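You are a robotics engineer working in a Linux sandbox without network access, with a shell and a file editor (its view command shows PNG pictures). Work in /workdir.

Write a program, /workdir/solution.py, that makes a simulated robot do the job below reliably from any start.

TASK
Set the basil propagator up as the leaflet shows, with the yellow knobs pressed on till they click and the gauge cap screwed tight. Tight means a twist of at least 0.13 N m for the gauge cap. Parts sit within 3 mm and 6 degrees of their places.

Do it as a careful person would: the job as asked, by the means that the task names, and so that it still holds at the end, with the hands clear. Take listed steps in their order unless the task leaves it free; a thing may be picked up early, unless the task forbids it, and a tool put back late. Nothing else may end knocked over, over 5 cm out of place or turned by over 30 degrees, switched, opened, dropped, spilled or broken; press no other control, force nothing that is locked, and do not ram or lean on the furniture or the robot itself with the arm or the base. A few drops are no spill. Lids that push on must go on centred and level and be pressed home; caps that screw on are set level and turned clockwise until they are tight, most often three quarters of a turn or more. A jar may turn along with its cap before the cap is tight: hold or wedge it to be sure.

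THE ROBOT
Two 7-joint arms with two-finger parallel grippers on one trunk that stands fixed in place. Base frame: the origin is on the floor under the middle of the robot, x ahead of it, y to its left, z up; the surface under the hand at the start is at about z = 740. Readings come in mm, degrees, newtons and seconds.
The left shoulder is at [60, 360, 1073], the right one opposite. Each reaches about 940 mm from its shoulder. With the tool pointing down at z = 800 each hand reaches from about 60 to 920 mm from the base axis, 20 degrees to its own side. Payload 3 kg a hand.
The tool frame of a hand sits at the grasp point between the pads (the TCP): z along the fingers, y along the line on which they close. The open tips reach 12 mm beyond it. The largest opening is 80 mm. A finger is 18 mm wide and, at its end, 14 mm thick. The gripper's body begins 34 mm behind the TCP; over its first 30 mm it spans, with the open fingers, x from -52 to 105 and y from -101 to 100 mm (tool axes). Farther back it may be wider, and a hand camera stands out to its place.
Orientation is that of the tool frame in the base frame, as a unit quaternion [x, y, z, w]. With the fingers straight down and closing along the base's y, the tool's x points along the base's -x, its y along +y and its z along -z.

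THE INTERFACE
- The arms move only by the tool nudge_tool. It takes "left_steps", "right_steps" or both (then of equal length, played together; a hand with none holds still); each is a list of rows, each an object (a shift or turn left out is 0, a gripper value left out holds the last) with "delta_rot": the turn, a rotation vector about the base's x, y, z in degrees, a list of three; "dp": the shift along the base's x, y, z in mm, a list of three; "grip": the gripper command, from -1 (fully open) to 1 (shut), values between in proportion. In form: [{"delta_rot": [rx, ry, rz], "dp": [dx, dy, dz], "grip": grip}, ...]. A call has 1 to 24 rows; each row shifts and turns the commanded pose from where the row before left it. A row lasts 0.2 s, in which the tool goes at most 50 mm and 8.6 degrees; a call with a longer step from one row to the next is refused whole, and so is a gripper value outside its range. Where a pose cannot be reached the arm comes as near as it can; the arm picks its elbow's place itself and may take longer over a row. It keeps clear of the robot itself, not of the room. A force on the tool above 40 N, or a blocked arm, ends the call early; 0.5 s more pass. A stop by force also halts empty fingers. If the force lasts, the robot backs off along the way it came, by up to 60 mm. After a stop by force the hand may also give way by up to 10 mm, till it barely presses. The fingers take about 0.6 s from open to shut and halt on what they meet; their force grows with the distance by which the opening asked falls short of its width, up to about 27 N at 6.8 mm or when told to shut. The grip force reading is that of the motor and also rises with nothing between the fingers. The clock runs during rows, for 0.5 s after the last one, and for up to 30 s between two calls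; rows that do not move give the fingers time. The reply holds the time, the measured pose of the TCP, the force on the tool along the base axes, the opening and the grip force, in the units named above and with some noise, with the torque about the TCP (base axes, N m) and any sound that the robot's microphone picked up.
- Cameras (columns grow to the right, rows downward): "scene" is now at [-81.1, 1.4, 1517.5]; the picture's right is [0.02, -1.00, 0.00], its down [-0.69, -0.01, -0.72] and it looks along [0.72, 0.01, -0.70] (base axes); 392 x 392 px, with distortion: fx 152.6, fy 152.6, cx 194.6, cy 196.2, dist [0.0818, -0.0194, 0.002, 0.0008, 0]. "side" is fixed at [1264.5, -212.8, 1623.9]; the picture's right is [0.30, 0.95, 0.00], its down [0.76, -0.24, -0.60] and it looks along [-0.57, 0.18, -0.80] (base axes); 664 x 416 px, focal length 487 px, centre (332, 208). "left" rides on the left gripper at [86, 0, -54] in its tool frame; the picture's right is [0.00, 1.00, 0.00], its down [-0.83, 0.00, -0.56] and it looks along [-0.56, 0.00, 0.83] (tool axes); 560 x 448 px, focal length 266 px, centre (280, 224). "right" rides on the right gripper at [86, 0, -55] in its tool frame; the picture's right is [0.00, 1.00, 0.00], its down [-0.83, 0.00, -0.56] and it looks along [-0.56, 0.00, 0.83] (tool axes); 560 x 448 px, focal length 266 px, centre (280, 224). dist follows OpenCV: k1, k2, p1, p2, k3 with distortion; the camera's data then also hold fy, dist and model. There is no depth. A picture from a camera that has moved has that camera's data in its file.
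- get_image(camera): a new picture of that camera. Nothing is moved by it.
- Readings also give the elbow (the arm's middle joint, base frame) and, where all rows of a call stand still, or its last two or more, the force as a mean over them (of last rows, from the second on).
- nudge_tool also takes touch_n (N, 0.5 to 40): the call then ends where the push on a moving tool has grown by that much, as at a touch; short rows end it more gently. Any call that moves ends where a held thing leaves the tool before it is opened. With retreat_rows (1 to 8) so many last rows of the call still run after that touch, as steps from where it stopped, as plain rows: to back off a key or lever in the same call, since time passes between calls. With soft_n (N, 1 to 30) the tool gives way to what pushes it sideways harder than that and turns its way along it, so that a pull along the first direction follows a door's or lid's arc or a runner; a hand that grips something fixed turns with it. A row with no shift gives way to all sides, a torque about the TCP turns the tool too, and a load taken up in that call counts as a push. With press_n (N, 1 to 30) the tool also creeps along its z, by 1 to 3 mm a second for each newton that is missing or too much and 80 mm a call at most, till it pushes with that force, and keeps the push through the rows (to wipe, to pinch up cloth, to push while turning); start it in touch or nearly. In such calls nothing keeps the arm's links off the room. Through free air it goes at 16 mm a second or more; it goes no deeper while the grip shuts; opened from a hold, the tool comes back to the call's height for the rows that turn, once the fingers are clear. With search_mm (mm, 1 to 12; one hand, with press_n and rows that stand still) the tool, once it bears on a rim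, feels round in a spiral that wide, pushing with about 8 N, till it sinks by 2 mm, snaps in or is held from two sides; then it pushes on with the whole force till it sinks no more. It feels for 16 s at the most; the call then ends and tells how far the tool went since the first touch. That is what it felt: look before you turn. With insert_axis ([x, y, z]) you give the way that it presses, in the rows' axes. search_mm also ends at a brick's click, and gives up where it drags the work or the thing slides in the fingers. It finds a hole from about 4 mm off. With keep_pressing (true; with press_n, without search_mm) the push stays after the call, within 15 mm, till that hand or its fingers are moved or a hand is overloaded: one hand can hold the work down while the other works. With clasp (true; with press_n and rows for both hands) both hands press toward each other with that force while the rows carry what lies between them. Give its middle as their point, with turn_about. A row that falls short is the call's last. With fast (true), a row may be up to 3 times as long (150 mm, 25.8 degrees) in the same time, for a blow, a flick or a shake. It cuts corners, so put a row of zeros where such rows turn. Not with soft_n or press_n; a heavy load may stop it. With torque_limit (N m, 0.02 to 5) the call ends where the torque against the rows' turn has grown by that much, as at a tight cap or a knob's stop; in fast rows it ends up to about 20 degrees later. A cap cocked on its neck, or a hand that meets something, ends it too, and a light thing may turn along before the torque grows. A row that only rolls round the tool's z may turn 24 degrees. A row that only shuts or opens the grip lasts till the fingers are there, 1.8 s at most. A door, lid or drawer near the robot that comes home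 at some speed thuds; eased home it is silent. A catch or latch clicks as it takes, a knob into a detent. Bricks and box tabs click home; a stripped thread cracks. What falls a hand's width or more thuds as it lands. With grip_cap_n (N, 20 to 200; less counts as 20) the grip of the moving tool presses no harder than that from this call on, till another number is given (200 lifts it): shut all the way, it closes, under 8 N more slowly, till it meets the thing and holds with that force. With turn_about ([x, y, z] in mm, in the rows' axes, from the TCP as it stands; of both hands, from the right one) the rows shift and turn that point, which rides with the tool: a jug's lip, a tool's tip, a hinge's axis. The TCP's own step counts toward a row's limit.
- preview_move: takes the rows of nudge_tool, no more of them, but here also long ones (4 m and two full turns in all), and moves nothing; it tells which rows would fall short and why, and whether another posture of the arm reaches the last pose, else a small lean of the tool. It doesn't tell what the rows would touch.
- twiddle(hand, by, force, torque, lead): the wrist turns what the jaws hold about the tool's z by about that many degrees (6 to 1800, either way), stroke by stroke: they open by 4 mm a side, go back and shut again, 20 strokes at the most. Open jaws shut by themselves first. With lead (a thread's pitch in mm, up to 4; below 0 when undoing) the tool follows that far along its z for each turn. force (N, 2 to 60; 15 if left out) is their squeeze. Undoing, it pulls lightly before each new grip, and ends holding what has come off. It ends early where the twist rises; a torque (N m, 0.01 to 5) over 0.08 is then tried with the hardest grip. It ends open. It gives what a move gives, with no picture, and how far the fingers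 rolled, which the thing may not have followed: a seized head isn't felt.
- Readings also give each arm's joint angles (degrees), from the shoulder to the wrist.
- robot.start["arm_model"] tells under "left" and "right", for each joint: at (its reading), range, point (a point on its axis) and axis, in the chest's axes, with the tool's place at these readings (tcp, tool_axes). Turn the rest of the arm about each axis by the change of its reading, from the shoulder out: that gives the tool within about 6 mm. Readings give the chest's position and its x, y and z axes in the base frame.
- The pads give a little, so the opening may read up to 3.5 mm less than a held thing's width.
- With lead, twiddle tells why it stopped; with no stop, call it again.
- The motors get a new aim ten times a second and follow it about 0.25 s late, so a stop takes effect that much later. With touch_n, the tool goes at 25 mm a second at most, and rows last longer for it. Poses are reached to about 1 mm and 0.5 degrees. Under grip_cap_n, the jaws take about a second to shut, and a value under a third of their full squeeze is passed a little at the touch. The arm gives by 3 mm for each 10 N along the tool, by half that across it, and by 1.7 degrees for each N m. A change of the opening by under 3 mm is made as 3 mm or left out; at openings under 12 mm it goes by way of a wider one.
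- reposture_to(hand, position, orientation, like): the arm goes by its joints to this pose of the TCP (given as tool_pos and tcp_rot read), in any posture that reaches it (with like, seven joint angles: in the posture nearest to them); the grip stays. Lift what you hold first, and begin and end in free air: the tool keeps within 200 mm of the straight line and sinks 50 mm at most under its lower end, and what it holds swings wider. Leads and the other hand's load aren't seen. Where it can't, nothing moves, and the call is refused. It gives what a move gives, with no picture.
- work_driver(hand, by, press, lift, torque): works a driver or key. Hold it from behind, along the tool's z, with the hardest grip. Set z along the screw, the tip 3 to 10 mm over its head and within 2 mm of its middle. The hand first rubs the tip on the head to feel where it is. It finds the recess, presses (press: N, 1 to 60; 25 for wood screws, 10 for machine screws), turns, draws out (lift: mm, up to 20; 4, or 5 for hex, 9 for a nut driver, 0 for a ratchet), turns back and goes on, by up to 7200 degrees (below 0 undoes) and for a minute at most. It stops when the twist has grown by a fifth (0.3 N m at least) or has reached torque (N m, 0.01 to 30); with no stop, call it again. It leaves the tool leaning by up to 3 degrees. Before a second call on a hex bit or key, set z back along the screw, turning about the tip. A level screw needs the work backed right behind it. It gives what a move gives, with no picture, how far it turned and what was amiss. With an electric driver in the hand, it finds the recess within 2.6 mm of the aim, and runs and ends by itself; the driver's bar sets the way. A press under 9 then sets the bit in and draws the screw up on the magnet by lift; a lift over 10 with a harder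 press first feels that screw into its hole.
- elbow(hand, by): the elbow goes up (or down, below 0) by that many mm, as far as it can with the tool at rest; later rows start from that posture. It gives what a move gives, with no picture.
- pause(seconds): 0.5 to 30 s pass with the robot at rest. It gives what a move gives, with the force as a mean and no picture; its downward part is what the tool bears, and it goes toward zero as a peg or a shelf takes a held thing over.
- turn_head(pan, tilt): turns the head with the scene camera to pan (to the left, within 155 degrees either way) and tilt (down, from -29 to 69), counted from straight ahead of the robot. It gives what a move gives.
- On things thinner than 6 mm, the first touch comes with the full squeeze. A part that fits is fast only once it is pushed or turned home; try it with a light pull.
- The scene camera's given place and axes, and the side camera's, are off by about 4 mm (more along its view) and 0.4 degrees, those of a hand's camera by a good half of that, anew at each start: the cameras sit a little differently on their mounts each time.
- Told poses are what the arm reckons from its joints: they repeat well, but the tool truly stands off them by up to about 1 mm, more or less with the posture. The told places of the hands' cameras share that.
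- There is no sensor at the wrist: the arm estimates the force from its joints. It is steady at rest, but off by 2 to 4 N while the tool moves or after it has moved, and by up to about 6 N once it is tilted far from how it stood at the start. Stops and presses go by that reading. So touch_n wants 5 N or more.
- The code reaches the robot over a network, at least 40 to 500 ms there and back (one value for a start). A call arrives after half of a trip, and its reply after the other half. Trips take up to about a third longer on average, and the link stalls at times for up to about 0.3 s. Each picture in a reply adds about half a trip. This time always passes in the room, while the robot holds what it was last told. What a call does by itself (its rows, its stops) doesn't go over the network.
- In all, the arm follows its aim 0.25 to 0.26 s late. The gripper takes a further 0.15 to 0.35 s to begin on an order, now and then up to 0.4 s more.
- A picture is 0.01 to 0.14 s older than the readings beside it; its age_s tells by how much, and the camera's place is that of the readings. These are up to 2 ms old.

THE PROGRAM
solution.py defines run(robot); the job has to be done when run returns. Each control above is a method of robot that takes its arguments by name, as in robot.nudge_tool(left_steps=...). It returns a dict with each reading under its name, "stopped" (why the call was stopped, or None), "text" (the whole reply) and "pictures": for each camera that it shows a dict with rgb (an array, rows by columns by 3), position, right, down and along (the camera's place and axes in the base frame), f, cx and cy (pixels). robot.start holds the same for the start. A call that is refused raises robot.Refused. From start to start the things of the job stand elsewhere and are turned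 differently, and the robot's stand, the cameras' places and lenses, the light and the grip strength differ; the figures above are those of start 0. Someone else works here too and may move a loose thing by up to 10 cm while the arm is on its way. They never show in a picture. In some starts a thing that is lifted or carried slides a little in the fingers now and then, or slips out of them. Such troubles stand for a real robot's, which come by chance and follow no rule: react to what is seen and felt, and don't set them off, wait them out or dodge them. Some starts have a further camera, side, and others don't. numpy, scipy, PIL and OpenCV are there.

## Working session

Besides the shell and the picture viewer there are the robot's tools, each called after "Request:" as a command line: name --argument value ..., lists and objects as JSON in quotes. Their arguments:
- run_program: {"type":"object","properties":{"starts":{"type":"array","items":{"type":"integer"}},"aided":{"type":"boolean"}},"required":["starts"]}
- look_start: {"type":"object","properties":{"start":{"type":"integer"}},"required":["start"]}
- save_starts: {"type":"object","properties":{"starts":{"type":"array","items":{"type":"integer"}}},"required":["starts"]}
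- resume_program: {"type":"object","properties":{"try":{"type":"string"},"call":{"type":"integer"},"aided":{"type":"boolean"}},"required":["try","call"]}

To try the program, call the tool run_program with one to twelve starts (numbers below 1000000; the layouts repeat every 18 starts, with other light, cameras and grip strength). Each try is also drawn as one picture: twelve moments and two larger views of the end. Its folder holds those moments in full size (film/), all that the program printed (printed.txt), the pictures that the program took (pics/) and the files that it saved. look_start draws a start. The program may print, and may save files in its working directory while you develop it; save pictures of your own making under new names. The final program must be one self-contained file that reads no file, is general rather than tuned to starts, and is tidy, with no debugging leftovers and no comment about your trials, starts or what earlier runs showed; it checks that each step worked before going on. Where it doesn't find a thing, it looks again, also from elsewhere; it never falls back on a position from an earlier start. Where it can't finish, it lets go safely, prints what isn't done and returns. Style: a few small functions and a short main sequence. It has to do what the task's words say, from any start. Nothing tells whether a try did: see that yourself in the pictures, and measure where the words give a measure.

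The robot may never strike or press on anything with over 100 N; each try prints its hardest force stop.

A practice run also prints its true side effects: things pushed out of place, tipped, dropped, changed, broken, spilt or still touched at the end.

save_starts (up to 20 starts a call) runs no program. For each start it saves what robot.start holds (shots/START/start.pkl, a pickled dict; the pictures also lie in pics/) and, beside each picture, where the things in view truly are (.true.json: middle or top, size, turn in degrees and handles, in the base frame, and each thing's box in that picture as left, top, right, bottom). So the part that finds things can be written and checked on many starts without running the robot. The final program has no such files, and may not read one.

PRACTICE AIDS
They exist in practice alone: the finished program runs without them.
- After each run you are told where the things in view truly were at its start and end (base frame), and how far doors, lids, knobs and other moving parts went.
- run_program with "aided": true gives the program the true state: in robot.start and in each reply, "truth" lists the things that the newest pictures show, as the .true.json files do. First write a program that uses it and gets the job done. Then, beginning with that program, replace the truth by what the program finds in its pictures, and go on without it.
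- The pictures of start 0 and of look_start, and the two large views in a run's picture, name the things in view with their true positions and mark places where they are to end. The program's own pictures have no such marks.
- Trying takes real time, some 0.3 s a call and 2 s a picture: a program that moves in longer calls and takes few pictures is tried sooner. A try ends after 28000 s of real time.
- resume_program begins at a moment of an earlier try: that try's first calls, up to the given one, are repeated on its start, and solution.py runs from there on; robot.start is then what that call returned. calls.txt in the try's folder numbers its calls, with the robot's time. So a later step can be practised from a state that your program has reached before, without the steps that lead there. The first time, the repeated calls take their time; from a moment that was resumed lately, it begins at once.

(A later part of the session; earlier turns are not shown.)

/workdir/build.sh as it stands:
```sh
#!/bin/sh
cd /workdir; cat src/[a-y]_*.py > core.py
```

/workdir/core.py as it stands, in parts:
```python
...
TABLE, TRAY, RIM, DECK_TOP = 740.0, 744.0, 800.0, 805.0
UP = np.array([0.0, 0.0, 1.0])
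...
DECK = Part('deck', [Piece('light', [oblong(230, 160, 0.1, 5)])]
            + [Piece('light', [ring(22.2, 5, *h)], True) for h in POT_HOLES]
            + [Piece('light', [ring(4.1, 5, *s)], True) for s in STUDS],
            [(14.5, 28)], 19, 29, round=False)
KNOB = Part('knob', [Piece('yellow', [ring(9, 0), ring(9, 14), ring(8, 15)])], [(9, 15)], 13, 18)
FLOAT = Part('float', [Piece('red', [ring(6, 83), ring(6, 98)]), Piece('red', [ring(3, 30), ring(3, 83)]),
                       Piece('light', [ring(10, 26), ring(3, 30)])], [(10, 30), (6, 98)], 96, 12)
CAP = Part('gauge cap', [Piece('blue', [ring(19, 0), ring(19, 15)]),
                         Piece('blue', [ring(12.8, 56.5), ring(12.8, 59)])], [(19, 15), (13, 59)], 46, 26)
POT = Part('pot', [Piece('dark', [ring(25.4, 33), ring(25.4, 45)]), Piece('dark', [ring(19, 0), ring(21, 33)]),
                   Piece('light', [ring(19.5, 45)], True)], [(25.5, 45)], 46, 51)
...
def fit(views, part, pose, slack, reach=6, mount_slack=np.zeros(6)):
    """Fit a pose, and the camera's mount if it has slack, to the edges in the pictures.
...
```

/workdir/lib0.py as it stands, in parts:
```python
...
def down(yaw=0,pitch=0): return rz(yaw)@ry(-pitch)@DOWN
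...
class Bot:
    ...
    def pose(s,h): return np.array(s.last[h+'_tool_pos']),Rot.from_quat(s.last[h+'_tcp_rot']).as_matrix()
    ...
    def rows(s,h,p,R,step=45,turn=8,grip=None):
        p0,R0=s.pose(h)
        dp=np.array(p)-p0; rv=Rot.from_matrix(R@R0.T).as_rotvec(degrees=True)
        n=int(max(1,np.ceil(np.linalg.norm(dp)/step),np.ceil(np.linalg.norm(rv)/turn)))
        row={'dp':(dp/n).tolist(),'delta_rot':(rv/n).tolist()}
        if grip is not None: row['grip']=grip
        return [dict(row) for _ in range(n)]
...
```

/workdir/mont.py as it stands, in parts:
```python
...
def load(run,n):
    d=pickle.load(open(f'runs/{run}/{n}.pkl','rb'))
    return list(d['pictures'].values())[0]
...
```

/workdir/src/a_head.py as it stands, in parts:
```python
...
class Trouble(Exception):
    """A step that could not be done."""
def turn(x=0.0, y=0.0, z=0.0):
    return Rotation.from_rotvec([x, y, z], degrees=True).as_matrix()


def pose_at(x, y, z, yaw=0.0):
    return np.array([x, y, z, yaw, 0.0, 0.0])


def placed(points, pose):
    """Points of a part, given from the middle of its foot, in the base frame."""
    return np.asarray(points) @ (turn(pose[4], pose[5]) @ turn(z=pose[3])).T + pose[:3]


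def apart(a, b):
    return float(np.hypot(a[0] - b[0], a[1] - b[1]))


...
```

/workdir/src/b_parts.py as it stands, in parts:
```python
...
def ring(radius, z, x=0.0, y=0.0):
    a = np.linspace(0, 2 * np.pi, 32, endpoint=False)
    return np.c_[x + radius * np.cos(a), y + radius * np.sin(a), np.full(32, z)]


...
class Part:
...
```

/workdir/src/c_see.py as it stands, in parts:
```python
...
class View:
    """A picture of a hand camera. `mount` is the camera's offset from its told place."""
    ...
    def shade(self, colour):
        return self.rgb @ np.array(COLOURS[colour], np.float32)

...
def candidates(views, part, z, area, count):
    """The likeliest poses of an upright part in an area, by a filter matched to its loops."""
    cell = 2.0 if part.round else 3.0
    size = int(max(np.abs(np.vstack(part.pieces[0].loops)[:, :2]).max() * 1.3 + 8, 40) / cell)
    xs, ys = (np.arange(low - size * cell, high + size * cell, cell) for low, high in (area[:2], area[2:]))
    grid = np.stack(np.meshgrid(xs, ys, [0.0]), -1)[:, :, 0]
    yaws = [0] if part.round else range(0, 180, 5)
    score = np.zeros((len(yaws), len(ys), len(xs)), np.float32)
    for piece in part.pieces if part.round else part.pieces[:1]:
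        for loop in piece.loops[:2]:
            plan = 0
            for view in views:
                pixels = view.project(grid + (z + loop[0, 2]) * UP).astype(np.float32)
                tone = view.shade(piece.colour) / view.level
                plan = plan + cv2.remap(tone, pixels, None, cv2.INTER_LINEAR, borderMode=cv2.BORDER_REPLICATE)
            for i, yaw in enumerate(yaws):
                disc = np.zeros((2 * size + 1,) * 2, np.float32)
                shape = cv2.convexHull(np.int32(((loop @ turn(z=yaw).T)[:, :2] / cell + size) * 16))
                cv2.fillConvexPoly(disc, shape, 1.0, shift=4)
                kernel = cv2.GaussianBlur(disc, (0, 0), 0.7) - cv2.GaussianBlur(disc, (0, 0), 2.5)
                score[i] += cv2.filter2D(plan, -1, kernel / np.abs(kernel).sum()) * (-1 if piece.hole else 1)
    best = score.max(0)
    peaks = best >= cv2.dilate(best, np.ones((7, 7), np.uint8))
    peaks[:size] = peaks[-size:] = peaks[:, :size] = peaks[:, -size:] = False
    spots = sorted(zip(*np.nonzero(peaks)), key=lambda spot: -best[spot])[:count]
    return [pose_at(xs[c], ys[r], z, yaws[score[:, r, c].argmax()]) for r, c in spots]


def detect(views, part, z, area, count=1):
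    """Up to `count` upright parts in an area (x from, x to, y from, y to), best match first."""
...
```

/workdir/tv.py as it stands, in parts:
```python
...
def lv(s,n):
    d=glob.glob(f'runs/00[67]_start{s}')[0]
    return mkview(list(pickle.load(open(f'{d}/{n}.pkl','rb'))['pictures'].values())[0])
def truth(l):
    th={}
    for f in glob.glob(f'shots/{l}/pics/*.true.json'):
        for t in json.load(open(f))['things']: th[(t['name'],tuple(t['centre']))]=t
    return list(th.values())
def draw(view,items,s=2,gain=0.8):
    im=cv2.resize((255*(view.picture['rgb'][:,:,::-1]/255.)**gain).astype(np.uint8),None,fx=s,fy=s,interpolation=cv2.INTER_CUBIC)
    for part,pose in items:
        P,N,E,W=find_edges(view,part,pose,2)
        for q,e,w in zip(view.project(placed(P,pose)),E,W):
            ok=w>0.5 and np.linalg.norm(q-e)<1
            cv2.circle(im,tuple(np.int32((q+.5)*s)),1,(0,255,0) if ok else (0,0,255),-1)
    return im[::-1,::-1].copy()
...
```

```bash
cd /workdir; python3 tv.py float "gauge cap" pot seedling dome | cut -c1-110
```

```text
float
   100 err [4.5] match [0.77] | [0.32] 
   101 err [1.1] match [0.77] | [0.11] 
   102 err [2.9] match [0.92] | [0.09] 
   103 err [4.6] match [0.54] | [0.12] 
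   104 err [5.8] match [0.68] | [0.2] 
   105 err [7.3] match [0.84] | [0.12] 
   106 err [8.2] match [0.79] | [0.15] 
   107 err [1.6] match [0.93] | [0.17] 
   108 err [4.8] match [0.93] | [0.28] 
   109 err [3.9] match [0.85] | [0.18] 
   110 err [2.9] match [0.87] | [0.15] 
   111 err [3.7] match [0.91] | [0.48] 
   112 err [3.1] match [0.93] | [0.21] 
   113 err [3.2] match [0.98] | [0.4] 
   114 err [1.1] match [0.93] | [0.13] 
   115 err [1.6] match [0.91] | [0.48] 
   116 err [7.1] match [0.94] | [0.25] 
   117 err [2.6] match [0.82] | [0.12] 
3.218937635421753
gauge cap
   100 err [] match [0.54] | [0.17] [833. 246.] 
   101 err [] match [0.47] | [0.12] [839. 195.] 
   102 err [] match [0.77] | [0.13] [839. 192.] 
   103 err [] match [0.38] | [0.11] [827. 190.] 
   104 err [] match [0.5] | [0.14] [855. 191.] 
   105 err [] match [0.68] | [0.16] [843. 198.] 
   106 err [] match [0.53] | [0.12] [860. 204.] 
   107 err [] match [0.76] | [0.14] [849. 205.] 
   108 err [] match [0.86] | [0.17] [848. 239.] 
   109 err [] match [0.74] | [0.11] [828. 197.] 
   110 err [] match [0.69] | [0.1] [843. 187.] 
   111 err [] match [0.74] | [0.15] [847. 232.] 
   112 err [] match [0.85] | [0.16] [837. 246.] 
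   113 err [] match [0.87] | [0.11] [848. 208.] 
   114 err [] match [0.83] | [0.11] [839. 141.] 
   115 err [] match [0.84] | [0.14] [851. 242.] 
   116 err [] match [0.87] | [0.11] [855. 197.] 
   117 err [] match [0.51] | [0.16] [833. 153.] 
2.8033971786499023
pot
   100 err [155.6, 77.6, 1.6, 1.1] match [0.71, 0.7, 0.25, 0.23] | [0.18] 
   101 err [159.8, 82.4, 4.7, 6.2] match [0.69, 0.68, 0.3, 0.27] | [0.25] 
   102 err [156.5, 78.5, 3.8, 3.3] match [0.65, 0.64, 0.22, 0.21] | [0.18] 
   103 err [154.1, 76.6, 2.2, 3.3] match [0.66, 0.61, 0.28, 0.25] | [0.21] 
   104 err [157.4, 79.4, 1.5, 2.0] match [0.72, 0.7, 0.26, 0.24] | [0.2] 
   105 err [199.5, 124.7, 46.8, 3.5] match [0.68, 0.28, 0.25, 0.16] | [0.15] 
   106 err [152.4, 75.4, 2.6, 2.5] match [0.72, 0.71, 0.27, 0.24] | [0.22] 
   107 err [152.3, 74.3, 5.1, 4.9] match [0.72, 0.71, 0.25, 0.21] | [0.18] 
   108 err [151.9, 74.0, 7.0, 8.9] match [0.6, 0.54, 0.29, 0.23] | [0.2] 
   109 err [154.6, 76.6, 1.8, 3.3] match [0.52, 0.49, 0.27, 0.21] | [0.2] 
   110 err [157.6, 79.6, 2.5, 2.4] match [0.68, 0.68, 0.28, 0.22] | [0.2] 
   111 err [152.2, 74.1, 4.1, 4.9] match [0.66, 0.6, 0.28, 0.27] | [0.24] 
   112 err [121.0, 79.7, 2.0, 3.3] match [0.65, 0.57, 0.3, 0.22] | [0.21] 
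   113 err [152.6, 74.5, 5.7, 6.6] match [0.74, 0.69, 0.33, 0.32] | [0.27] 
   114 err [155.1, 77.0, 1.4, 1.6] match [0.6, 0.57, 0.22, 0.22] | [0.19] 
   115 err [154.6, 76.4, 1.1, 2.2] match [0.65, 0.63, 0.28, 0.23] | [0.19] 
   116 err [181.8, 117.6, 77.5, 0.6] match [0.63, 0.25, 0.21, 0.19] | [0.18] 
   117 err [156.4, 78.3, 0.6, 2.2] match [0.69, 0.64, 0.25, 0.22] | [0.2] 
4.406880855560303
seedling
   100 err [1.4, 1.3, 0.9, 1.2] match [0.81, 0.71, 0.68, 0.67] | [0.5] 
   101 err [3.5, 4.1, 6.2, 6.9] match [0.8, 0.78, 0.76, 0.74] | [0.45] 
   102 err [4.6, 4.0, 4.0, 2.3] match [0.84, 0.77, 0.76, 0.7] | [0.4] 
   103 err [2.6, 2.6, 3.1, 3.1] match [0.8, 0.78, 0.73, 0.7] | [0.5] 
   104 err [1.5, 1.4, 2.1, 2.7] match [0.79, 0.76, 0.73, 0.72] | [0.4] 
   105 err [2.7, 3.1, 3.4, 2.4] match [0.87, 0.82, 0.78, 0.74] | [0.5] 
   106 err [4.2, 3.7, 2.6, 2.8] match [0.8, 0.8, 0.77, 0.75] | [0.49] 
   107 err [5.7, 5.4, 5.0, 4.8] match [0.74, 0.73, 0.73, 0.71] | [0.44] 
   108 err [4.3, 3.9, 4.6, 7.8] match [0.73, 0.73, 0.69, 0.61] | [0.43] 
   109 err [2.3, 1.9, 1.4, 3.9] match [0.78, 0.75, 0.67, 0.67] | [0.43] 
   110 err [1.9, 2.5, 2.9, 2.2] match [0.84, 0.83, 0.77, 0.75] | [0.46] 
   111 err [2.0, 2.1, 2.2, 2.8] match [0.76, 0.68, 0.67, 0.65] | [0.44] 
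   112 err [1.9, 1.2, 1.1, 3.1] match [0.71, 0.57, 0.55, 0.55] | [0.41] 
   113 err [4.7, 4.6, 5.3, 6.5] match [0.9, 0.88, 0.84, 0.84] | [0.51] 
   114 err [1.8, 1.8, 2.0, 2.8] match [0.79, 0.71, 0.7, 0.69] | [0.36] 
   115 err [0.5, 0.2, 0.5, 0.2] match [0.79, 0.71, 0.71, 0.66] | [0.47] 
   116 err [0.6, 0.5, 1.1, 0.9] match [0.79, 0.79, 0.79, 0.75] | [0.53] 
   117 err [0.2, 0.9, 1.0, 1.5] match [0.83, 0.79, 0.78, 0.75] | [0.49] 
2.303830623626709
dome
   100 err [1.7, 0.7, 0.3, 0.2] match [0.89, 0.8, 0.77, 0.67] | [0.2] 
   101 err [3.3, 4.7, 5.1, 5.9] match [0.87, 0.83, 0.8, 0.71] | [0.2] 
   102 err [3.0, 2.0, 2.0, 2.4] match [0.68, 0.63, 0.6, 0.54] | [0.16] 
   103 err [3.2, 3.7, 4.2, 4.8] match [0.7, 0.69, 0.69, 0.6] | [0.19] 
   104 err [1.9, 2.0, 2.1, 2.0] match [0.96, 0.86, 0.85, 0.78] | [0.18] 
   105 err [2.6, 2.7, 2.3, 2.4] match [0.97, 0.84, 0.77, 0.71] | [0.16] 
   106 err [3.6, 3.1, 3.0, 2.9] match [0.89, 0.83, 0.82, 0.77] | [0.16] 
   107 err [4.8, 4.2, 5.0, 5.6] match [0.89, 0.85, 0.79, 0.74] | [0.14] 
   108 err [3.5, 4.5, 5.9, 7.7] match [0.59, 0.56, 0.53, 0.52] | [0.15] 
   109 err [3.0, 2.5, 2.1, 3.2] match [0.67, 0.61, 0.55, 0.54] | [0.24] 
   110 err [0.7, 1.3, 1.7, 2.9] match [0.67, 0.66, 0.65, 0.63] | [0.17] 
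   111 err [2.7, 3.3, 4.7, 5.6] match [0.61, 0.57, 0.55, 0.51] | [0.21] 
   112 err [2.5, 1.9, 1.9, 3.0] match [0.9, 0.86, 0.84, 0.79] | [0.22] 
   113 err [4.4, 5.0, 6.6, 7.8] match [0.89, 0.87, 0.73, 0.66] | [0.18] 
   114 err [2.6, 1.8, 2.3, 2.2] match [0.63, 0.63, 0.56, 0.51] | [0.16] 
   115 err [0.1, 1.1, 1.8, 3.6] match [0.65, 0.59, 0.59, 0.56] | [0.14] 
   116 err [0.4, 0.4, 0.7, 1.2] match [0.86, 0.84, 0.81, 0.67] | [0.18] 
   117 err [0.7, 1.1, 0.4, 0.2] match [0.83, 0.75, 0.71, 0.66] | [0.18] 
3.3941774368286133
```

```bash
cd /workdir; python3 -c "
from tv import *
s=107
vs=[lv(s,'R0'),lv(s,'R1')]
print(np.array(candidates(vs,POT,744,(520,940,-600,-100),8)))
T=[t for t in truth(s%18) if t['name']=='seedling pot']
it=[]
for t in T:
    p,m=fit(vs,POT,pose_at(*t['centre'][:2],744),[5,5,0,0,0,0],4); print(t['centre'],p,m); it.append((POT,p))
cv2.imwrite('v/a.png',np.hstack([draw(v,it,3,0.6)[350:1300,k:k+700] for v,k in zip(vs,(600,200))]))
"
```

```text
[[ 848. -270.  744.    0.    0.    0.]
 [ 866. -270.  744.    0.    0.    0.]
 [ 770. -268.  744.    0.    0.    0.]
 [ 844. -358.  744.    0.    0.    0.]
 [ 792. -348.  744.    0.    0.    0.]
 [ 756. -574.  744.    0.    0.    0.]
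 [ 816. -274.  744.    0.    0.    0.]
 [ 862. -352.  744.    0.    0.    0.]]
[616.0, -267.0, 766.0] [ 612.1 -264.9  744.     0.     0.     0. ] 0.49929022789001465
[694.0, -270.0, 766.0] [ 690.  -266.1  744.     0.     0.     0. ] 0.655798077583313
[772.0, -272.0, 766.0] [ 768.3 -268.6  744.     0.     0.     0. ] 0.7094972133636475
[850.0, -274.0, 766.0] [ 846.2 -270.9  744.     0.     0.     0. ] 0.7216046452522278
```

View /workdir/v/a.png

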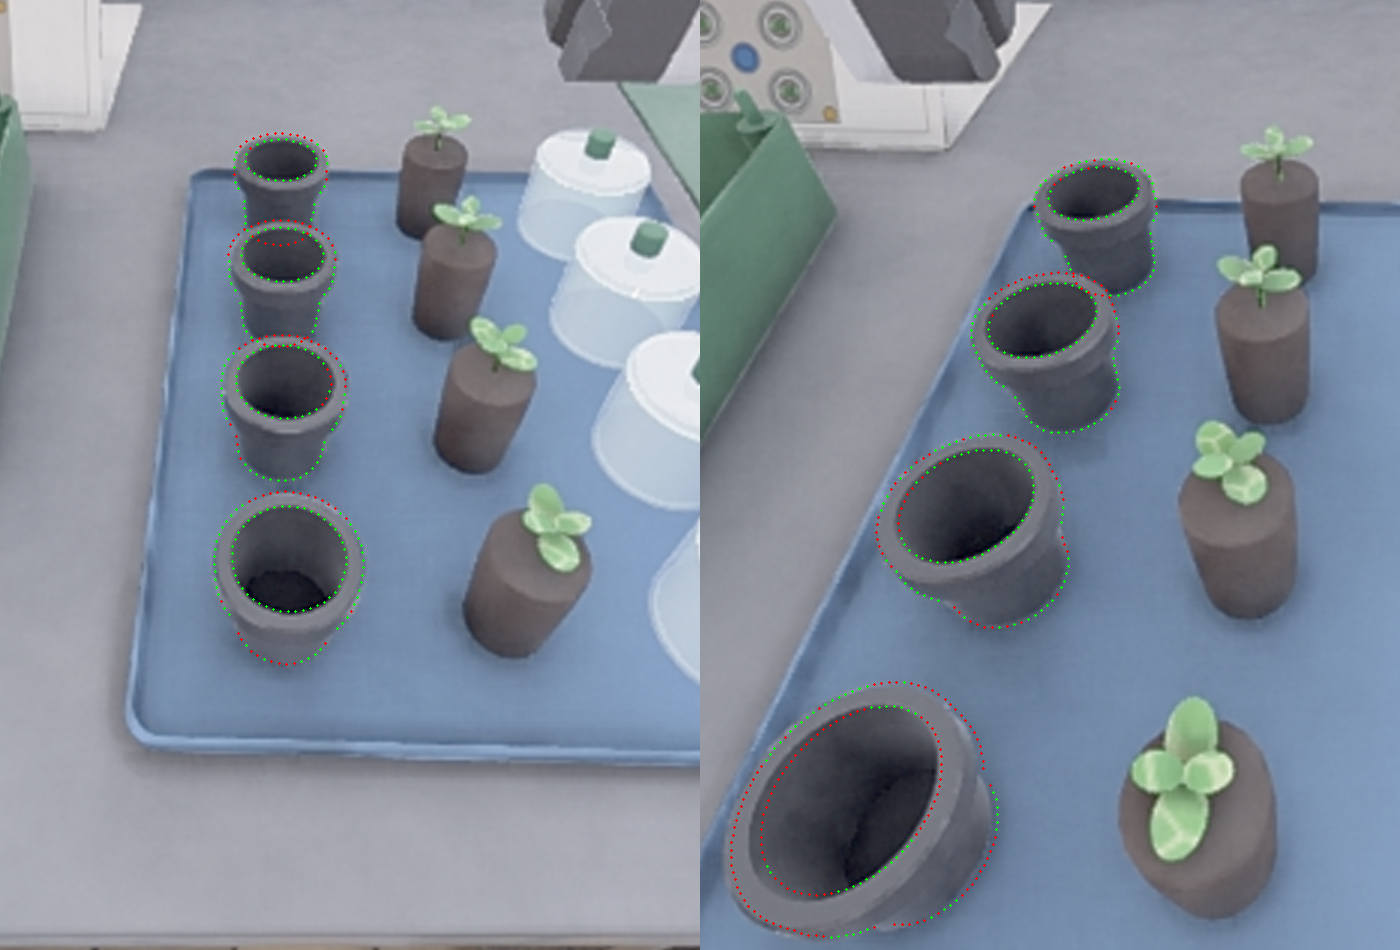

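```bash
cd /workdir; python3 - <<'E'
s=open('src/c_see.py').read()
s=s.replace("tone = view.shade(piece.colour) / view.level","tone = view.shade(piece.colour) / cv2.blur(view.level, (41, 41))")
open('src/c_see.py','w').write(s)
E
cat > src/d_hand.py <<'E'
# ---------------------------------------------------------------- the hands

FINGERS_DOWN = np.diag([-1.0, 1.0, -1.0])
CAMERA = np.array([86.0, 0.0, -54.0])
TRAVEL = 950.0      # height of the TCP at which a carried part clears everything


def tool_axes(yaw, lean):
    """The fingers point down, leant by `lean` toward the heading `yaw`; the camera trails."""
    return turn(z=yaw) @ turn(y=-lean) @ FINGERS_DOWN


class Hand:
    """One arm with its gripper and camera."""

    def __init__(self, robot, side):
        self.robot, self.side, self.reading = robot, side, robot.start
        self.sign = 1 if side == 'left' else -1
        self.shoulder = np.add(robot.start['chest position'], robot.start['arm_model'][side]['point'][0])
        self.mount = np.zeros(6)
        self.yaw, self.lean = float(np.degrees(np.arctan2(-self.axes[1, 0], -self.axes[0, 0]))), 0.0

    def read(self, name):
        return self.reading[f'{self.side}_{name}']

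    @property
    def tcp(self):
        return np.array(self.read('tool_pos'))

    @property
    def axes(self):
        return Rotation.from_quat(self.read('tcp_rot')).as_matrix()

    @property
    def opening(self):
        return self.read('gripper_width')

    def heading(self, point):
        return float(np.degrees(np.arctan2(point[1] - self.shoulder[1], point[0] - self.shoulder[0])))

    def spare_reach(self, point, axes):
        """By how much the arm could stretch further at this pose of the tool."""
        arm = point - 207 * axes[:, 2] - self.shoulder
        along = arm @ axes[:, 2]
        return 712 - np.hypot(along, np.sqrt(arm @ arm - along ** 2) - 88)

    def yaws(self, point, step=10):
        """Headings of the tool that the wrist allows at a point."""
        return self.heading(point) + self.sign * np.arange(-190, 91, step)

    def run(self, rows, **options):
        """Play rows; returns why the arm stopped, if it did."""
        for first in range(0, len(rows), 24):
            self.reading = self.robot.nudge_tool(**{f'{self.side}_steps': rows[first:first + 24]}, **options)
            if self.reading['stopped']:
                return self.reading['stopped']
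        return None

    def follow(self, path, **options):
        """Go through a list of (TCP, axes)."""
        path = [(self.tcp, self.axes)] + path
        return self.run([{'dp': (b - a).tolist(), 'delta_rot': Rotation.from_matrix(s @ r.T).as_rotvec(degrees=True).tolist()}
                         for (a, r), (b, s) in zip(path, path[1:])], **options)

    def move(self, goal, yaw=None, lean=None, step=40.0, **options):
        """Go straight to a pose, easing in and out; the way bends inward where the arm is too short."""
        start = np.r_[self.tcp, self.yaw, self.lean]
        end = np.r_[goal, self.yaw if yaw is None else yaw, self.lean if lean is None else lean]
        count = int(1.6 * max(np.linalg.norm((end - start)[:3]) / step, np.linalg.norm((end - start)[3:]) / 7.5)) + 1
        path = []
        for share in (1 - np.cos(np.pi * np.arange(1, count + 1) / count)) / 2:
            way = start + share * (end - start)
            point, axes = way[:3], tool_axes(*way[3:])
            point += turn(z=self.heading(point))[:, 0] * min(0.0, self.spare_reach(point, axes) + 4)
            path.append((point, axes))
        self.yaw, self.lean = end[3:]
        return self.follow(path, **options)

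    def go(self, goal, yaw=None, lean=None, step=40.0):
        """Move through free air."""
        stopped = self.move(goal, yaw, lean, step)
        if stopped:
            raise Trouble(f'the {self.side} hand was stopped: {stopped}')

    def travel(self, goal, yaw=None, lean=None):
        """Go up, across and down."""
        height = max(TRAVEL, goal[2])
        if self.tcp[2] < TRAVEL - 10:
            self.go(np.r_[self.tcp[:2], TRAVEL])
        self.go(np.r_[goal[:2], height], yaw, lean)
        if goal[2] < height - 1:
            self.go(goal)

    def settle(self, goal, within=0.45):
        """Correct the play of the joints."""
        self.go(goal, step=10)
        for _ in range(4):
            if apart(self.tcp, goal) > within:
                self.run([{'dp': (0.7 * (goal - self.tcp)).tolist()}])

    def open_to(self, width):
        self.run([{'grip': float(np.clip(1 - width / 40, -1, 1))}])

    def look(self):
        picture = self.robot.get_image(camera=self.side)['pictures'][self.side]
        return View(picture, self.tcp, self.axes, self.opening, self.mount)

    def look_from(self, camera, yaw=0.0, lean=0.0):
        self.travel(np.asarray(camera) - tool_axes(yaw, lean) @ CAMERA, yaw, lean)
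        return self.look()

    def retire(self):
        self.travel(np.array([470.0, 420.0 * self.sign, 980.0]), 0.0, 0.0)


def hand_boxes(opening):
    """Boxes (lower and upper corner) that enclose the hand, in the tool frame."""
    half = opening / 2
    return np.array([
        [(-9.5, -half - 15, -10), (9.5, half + 15, 10)], [(-11, -half - 21, -18), (11, half + 21, -10)],
        [(-11, -half - 26, -35), (11, half + 26, -18)], [(-22, -103, -60), (22, 103, -34)],
        [(-28, -103, -120), (28, 103, -60)], [(-45, -45, -260), (45, 45, -95)],
        [(-53, -18, -90), (-20, 18, -46)], [(72, -15, -88), (107, 15, -51)], [(20, -9, -102), (90, 9, -70)]])


def obstacle_points(columns):
    """Points on upright cylinders, each given as (x, y, radius, top)."""
    return np.vstack([[(x, y, top)] for x, y, _, top in columns]
                     + [ring(radius, z, x, y)[::2] for x, y, radius, top in columns for z in np.arange(top, TABLE, -6)]
                     + [np.zeros((1, 3))])


def columns_of(things):
    return [(*pose[:2], radius, pose[2] + height) for part, pose in things for radius, height in part.columns]


def clearance(tcp, axes, opening, points, floor):
    """The least gap between the hand and the points or, for all but the fingers, the floor."""
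    boxes = hand_boxes(opening)
    local = ((points[np.linalg.norm(points - tcp, axis=1) < 200] - tcp) @ axes)[:, None]
    gaps = np.linalg.norm(np.maximum(np.maximum(boxes[:, 0] - local, local - boxes[:, 1]), 0), axis=2)
    lowest = tcp[2] + np.minimum(boxes[3:, 0] * axes[2], boxes[3:, 1] * axes[2]).sum(1).min()
    return min(gaps.min(initial=50.0), lowest - floor)


def grasp_point(part, pose, yaw, lean):
    """Where the TCP goes, so that the lower half of the pads bears on the part's axis."""
    tips = 10 * np.cos(np.radians(lean)) + 9 * abs(np.sin(np.radians(lean)))
    return pose[:3] + (part.grasp + tips - 10) * UP - 4 * tool_axes(yaw, lean)[:, 2] * [1, 1, 0]


def best_yaw(hand, part, pose, lean, points, floor):
    """The heading with the most room round a part that stands at `pose`, as (merit, gap, yaw)."""
    options = [(-np.inf, 0.0, 0.0)]
    for yaw in hand.yaws(pose):
        tcp, axes = grasp_point(part, pose, yaw, lean), tool_axes(yaw, lean)
        if min(hand.spare_reach(tcp, axes), hand.spare_reach(tcp + 60 * UP, axes)) > 0:
            gap = clearance(tcp, axes, part.width + 9, points, floor)
            options.append((min(gap, 7) + 0.15 * min(gap, 14) - abs(yaw - hand.heading(pose)) / 60, gap, yaw))
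    return max(options)


@dataclass
class Plan:
    lean: float
    pick_yaw: float
    place_yaw: float
    gap: float


def plan_transfer(hand, part, source, target, things):
    """The most upright way to take a part from `source` to `target` with room for the hand."""
    points = obstacle_points(columns_of(things))
    options = []
    for lean in (0, 6, -6, 12, -12, 18, -18, 23, -23, 28, -28, -33):
        pick = best_yaw(hand, part, source, lean, points, TRAY + 8)
        place = best_yaw(hand, part, target, lean, points, max(target[2], TRAY + 8) if target[2] < 760 else DECK_TOP)
        merit = min(pick[0], place[0]) + 0.3 * (pick[0] + place[0]) - abs(lean) / 6
        options.append((merit, Plan(lean, pick[2], place[2], min(pick[1], place[1]))))
    return max(options, key=lambda option: option[0])[1]


E
./build.sh; python3 tv.py pot | cut -c1-110 | head -20
cat > tp.py <<'E'
from tv import *
class Fake:
    start=pickle.load(open('shots/0/start.pkl','rb'))
L=Hand(Fake,'left');R=Hand(Fake,'right')
A=(540,960,80,480)
for s in range(100,118):
    vs=[lv(s,'L0'),lv(s,'L1')]
    kn=[p for p,m in detect(vs,KNOB,744,A,4)[:4]]; fl=detect(vs,FLOAT,747,A)[0][0]; cap=detect(vs,CAP,744,A)[0][0]
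    T=truth(s%18); dk=[t for t in T if 'deck' in t['name']][0]['centre']; pt=min([t['centre'] for t in T if 'pot' in t['name']])
    tank=pose_at(min(dk[0]-102,pt[0]-52)+80,dk[1]-140-140,740,90)
    HOLD=Part('h',[],[(20,21)],0,0)
    out=[]
    for k in kn:
        th=[(KNOB,q) for q in kn if q is not k]+[(FLOAT,fl),(CAP,cap),(HOLD,fl-[0,0,3,0,0,0]),(DECK,tank+[0,0,60,0,0,0])]
        t0=time.time()
        P=plan_transfer(L,KNOB,k,pose_at(*placed([-103,-68,65],tank)),th)
        out.append(f'({k[0]:.0f},{k[1]:.0f}) l{P.lean} y{P.pick_yaw:.0f}/{P.place_yaw:.0f} g{P.gap:.0f}')
    print(s,tank[:2],' | '.join(out),round(time.time()-t0,2))
E
python3 tp.py
```

```text
pot
   100 err [2.5, 2.1, 1.6, 1.1] match [0.73, 0.71, 0.7, 0.64] | [0.3] 
   101 err [3.1, 4.3, 4.7, 6.2] match [0.69, 0.68, 0.67, 0.57] | [0.34] 
   102 err [4.1, 3.6, 3.8, 3.3] match [0.66, 0.65, 0.64, 0.6] | [0.23] 
   103 err [3.0, 2.5, 2.2, 3.2] match [0.7, 0.68, 0.66, 0.61] | [0.3] 
   104 err [1.3, 0.7, 1.5, 2.1] match [0.72, 0.7, 0.56, 0.5] | [0.3] 
   105 err [2.7, 2.9, 3.0, 3.5] match [0.7, 0.68, 0.67, 0.66] | [0.26] 
   106 err [4.6, 3.1, 2.6, 2.5] match [0.72, 0.71, 0.69, 0.54] | [0.28] 
   107 err [5.6, 5.6, 5.1, 4.9] match [0.72, 0.71, 0.65, 0.53] | [0.29] 
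   108 err [6.1, 5.7, 7.0, 8.9] match [0.6, 0.55, 0.54, 0.48] | [0.32] 
   109 err [2.3, 0.6, 1.8, 3.3] match [0.52, 0.5, 0.49, 0.49] | [0.28] 
   110 err [2.0, 2.6, 2.5, 2.4] match [0.75, 0.68, 0.68, 0.65] | [0.28] 
   111 err [75.3, 2.8, 4.1, 4.9] match [0.67, 0.6, 0.56, 0.28] | [0.22] 
   112 err [0.8, 0.7, 2.0, 3.2] match [0.64, 0.57, 0.57, 0.46] | [0.29] 
   113 err [5.1, 5.8, 5.7, 6.6] match [0.75, 0.71, 0.69, 0.65] | [0.32] 
   114 err [1.8, 1.1, 1.4, 1.7] match [0.6, 0.58, 0.56, 0.52] | [0.22] 
   115 err [0.5, 1.4, 1.1, 2.0] match [0.71, 0.66, 0.64, 0.63] | [0.28] 
   116 err [0.5, 0.2, 0.4, 0.5] match [0.72, 0.7, 0.66, 0.63] | [0.23] 
   117 err [0.2, 0.3, 0.6, 2.2] match [0.74, 0.7, 0.69, 0.63] | [0.24] 
4.684717893600464
100 [612.  17.] (776,209) l0 y-12/-36 g13 | (784,322) l0 y-13/-36 g7 | (778,267) l0 y23/-36 g8 | (900,349) l18 y-1/-36 g0 0.08
101 [639. -28.] (832,360) l6 y-30/-37 g14 | (789,292) l6 y-45/-37 g9 | (784,217) l12 y-11/-37 g12 | (781,159) l6 y-16/-37 g15 0.13
102 [637. -43.] (783,151) l12 y-16/-38 g15 | (781,211) l12 y-12/-38 g13 | (855,347) l12 y-61/-38 g12 | (904,243) l23 y-8/-28 g0 0.05
103 [626. -46.] (803,356) l6 y-10/-39 g13 | (772,150) l6 y-6/-39 g16 | (771,208) l12 y-12/-39 g12 | (885,259) l18 y-7/-29 g0 0.07
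104 [629. -39.] (794,366) l6 y0/-38 g32 | (800,212) l12 y-11/-38 g12 | (891,338) l23 y-52/-28 g8 | (799,153) l6 y-16/-38 g14 0.12
105 [621. -43.] (785,215) l12 y-11/-39 g13 | (859,364) l6 y-60/-39 g15 | (788,156) l6 y-6/-39 g17 | (899,324) l18 y-2/-29 g0 0.06
106 [637. -39.] (823,371) l6 y-9/-38 g14 | (786,323) l6 y-3/-38 g14 | (803,220) l12 y-11/-38 g13 | (806,162) l6 y-5/-38 g17 0.12
107 [644. -32.] (801,256) l-6 y-88/-207 g13 | (791,223) l6 y29/-37 g6 | (793,163) l6 y-15/-37 g13 | (871,356) l18 y-60/-37 g10 0.07
108 [648.  11.] (790,259) l0 y22/-35 g9 | (790,199) l0 y-12/-35 g13 | (810,416) l0 y-16/-35 g18 | (846,284) l6 y-65/-35 g3 0.11
109 [627. -39.] (803,354) l6 y-30/-38 g14 | (847,363) l6 y-50/-38 g7 | (771,215) l12 y-12/-38 g13 | (773,155) l6 y-6/-38 g17 0.13
110 [641. -42.] (785,207) l12 y-12/-38 g14 | (786,148) l12 y-16/-38 g16 | (785,327) l12 y-3/-38 g19 | (905,366) l18 y10/-28 g12 0.05
111 [625.  12.] (804,309) l6 y-14/-35 g8 | (791,254) l0 y22/-35 g9 | (788,194) l0 y-13/-35 g14 | (801,406) l0 y-6/-35 g22 0.14
112 [614.  10.] (779,268) l0 y-67/-36 g7 | (778,208) l0 y-12/-36 g15 | (829,420) l0 y-56/-36 g16 | (773,302) l0 y-95/-36 g13 0.17
113 [639. -27.] (789,228) l12 y-10/-37 g14 | (833,357) l6 y-30/-37 g6 | (790,167) l6 y-15/-37 g15 | (875,263) l12 y-7/-37 g0 0.07
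114 [639. -82.] (851,191) l18 y-12/-30 g0 | (779,103) l18 y-20/-30 g16 | (781,163) l18 y-15/-30 g21 | (792,239) l23 y-9/-30 g13 0.13
115 [648.  11.] (884,409) l18 y-47/-35 g10 | (792,201) l0 y-12/-35 g14 | (792,262) l0 y22/-35 g10 | (911,295) l23 y-4/-35 g0 0.06
116 [640. -37.] (797,216) l12 y-11/-38 g13 | (798,156) l6 y-15/-38 g14 | (808,371) l6 y1/-38 g15 | (883,349) l23 y-51/-28 g10 0.06
117 [631. -88.] (786,275) l23 y-17/-31 g13 | (777,170) l18 y-15/-31 g15 | (779,111) l18 y-19/-31 g14 | (903,260) l23 y-7/-31 g0 0.04
```

```bash
cd /workdir && ls && cat build.sh && cat src/a_head.py src/b_parts.py
```

```text
build.sh
caltest.py
core.py
lib0.py
meas.py
mont.py
pics
runs
shots
solution.py
src
start0
summ.py
tp.py
tv.py
v
#!/bin/sh
cd /workdir; cat src/[a-y]_*.py > core.py
"""Assemble the basil propagator in the order of its leaflet.

The right hand slides the tank to where both arms reach it. The left hand fits the deck, the
four knobs, the float and the gauge cap; the right hand fits the pots, seedlings and domes.
Parts are found by fitting their outlines to the pictures of the hand cameras.
Units are mm, degrees and newtons. A pose is (x, y, z, yaw, tip about x, tip about y).
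"""
from dataclasses import dataclass
from itertools import product

import cv2
import numpy as np
from scipy.ndimage import gaussian_filter1d, map_coordinates
from scipy.spatial.transform import Rotation

TABLE, TRAY, RIM, DECK_TOP = 740.0, 744.0, 800.0, 805.0
UP = np.array([0.0, 0.0, 1.0])


class Trouble(Exception):
    """A step that could not be done."""


def turn(x=0.0, y=0.0, z=0.0):
    return Rotation.from_rotvec([x, y, z], degrees=True).as_matrix()


def pose_at(x, y, z, yaw=0.0):
    return np.array([x, y, z, yaw, 0.0, 0.0])


def placed(points, pose):
    """Points of a part, given from the middle of its foot, in the base frame."""
    return np.asarray(points) @ (turn(pose[4], pose[5]) @ turn(z=pose[3])).T + pose[:3]


def apart(a, b):
    return float(np.hypot(a[0] - b[0], a[1] - b[1]))


def wrap(angle, period=360.0):
    return (angle + period / 2) % period - period / 2


# ---------------------------------------------------------------- the parts

COLOURS = {'light': (0.33, 0.33, 0.33), 'dark': (0.0, -0.3, -0.7), 'yellow': (0.5, 0.3, -0.8),
           'red': (1.0, -0.6, -0.4), 'green': (-1.0, 2.0, -1.0), 'blue': (-1.0, 0.0, 1.0),
           'brown': (1.0, -0.3, -1.2)}


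def ring(radius, z, x=0.0, y=0.0):
    a = np.linspace(0, 2 * np.pi, 32, endpoint=False)
    return np.c_[x + radius * np.cos(a), y + radius * np.sin(a), np.full(32, z)]


def corners(x, y):
    return [(x, y), (x, -y), (-x, -y), (-x, y)]


def oblong(length, width, radius, z):
    return np.vstack([ring(radius, z, x, y) for x, y in corners(length / 2 - radius, width / 2 - radius)])


@dataclass
class Piece:
    """A convex piece of a part, spanned by level loops; a hole shows its colour outside."""
    colour: str
    loops: list
    hole: bool = False


@dataclass(eq=False)
class Part:
    name: str
    pieces: list
    columns: list       # (radius, height) of upright cylinders that enclose it
    grasp: float        # height of the TCP over its foot
    width: float        # its width there
    round: bool = True


STUDS, POT_HOLES = corners(103, 68), corners(53, 41)
TANK = Part('tank', [Piece('green', [oblong(228, 158, 14, 60), oblong(227, 157, 14, 4)])]
            + [Piece('green', [ring(3.2, 60, *s), ring(3.2, 73, *s), ring(2, 76, *s)]) for s in STUDS],
            [], 48, 3, round=False)
DECK = Part('deck', [Piece('light', [oblong(230, 160, 0.1, 5)])]
            + [Piece('light', [ring(22.2, 5, *h)], True) for h in POT_HOLES]
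            + [Piece('light', [ring(4.1, 5, *s)], True) for s in STUDS],
            [(14.5, 28)], 19, 29, round=False)
KNOB = Part('knob', [Piece('yellow', [ring(9, 0), ring(9, 14), ring(8, 15)])], [(9, 15)], 13, 18)
FLOAT = Part('float', [Piece('red', [ring(6, 83), ring(6, 98)]), Piece('red', [ring(3, 30), ring(3, 83)]),
                       Piece('light', [ring(10, 26), ring(3, 30)])], [(10, 30), (6, 98)], 96, 12)
CAP = Part('gauge cap', [Piece('blue', [ring(19, 0), ring(19, 15)]),
                         Piece('blue', [ring(12.8, 56.5), ring(12.8, 59)])], [(19, 15), (13, 59)], 46, 26)
POT = Part('pot', [Piece('dark', [ring(25.4, 33), ring(25.4, 45)]), Piece('dark', [ring(19, 0), ring(21, 33)]),
                   Piece('light', [ring(19.5, 45)], True)], [(25.5, 45)], 46, 51)
SEEDLING = Part('seedling', [Piece('brown', [ring(15, 0), ring(17, 52)])], [(17, 73)], 53, 34)
DOME = Part('dome', [Piece('light', [ring(7, 52), ring(7, 63), ring(6, 64)], True),
                     Piece('light', [ring(29.5, 0), ring(29.5, 47), ring(27, 51)])], [(30, 52), (7, 64)], 64, 14)
```

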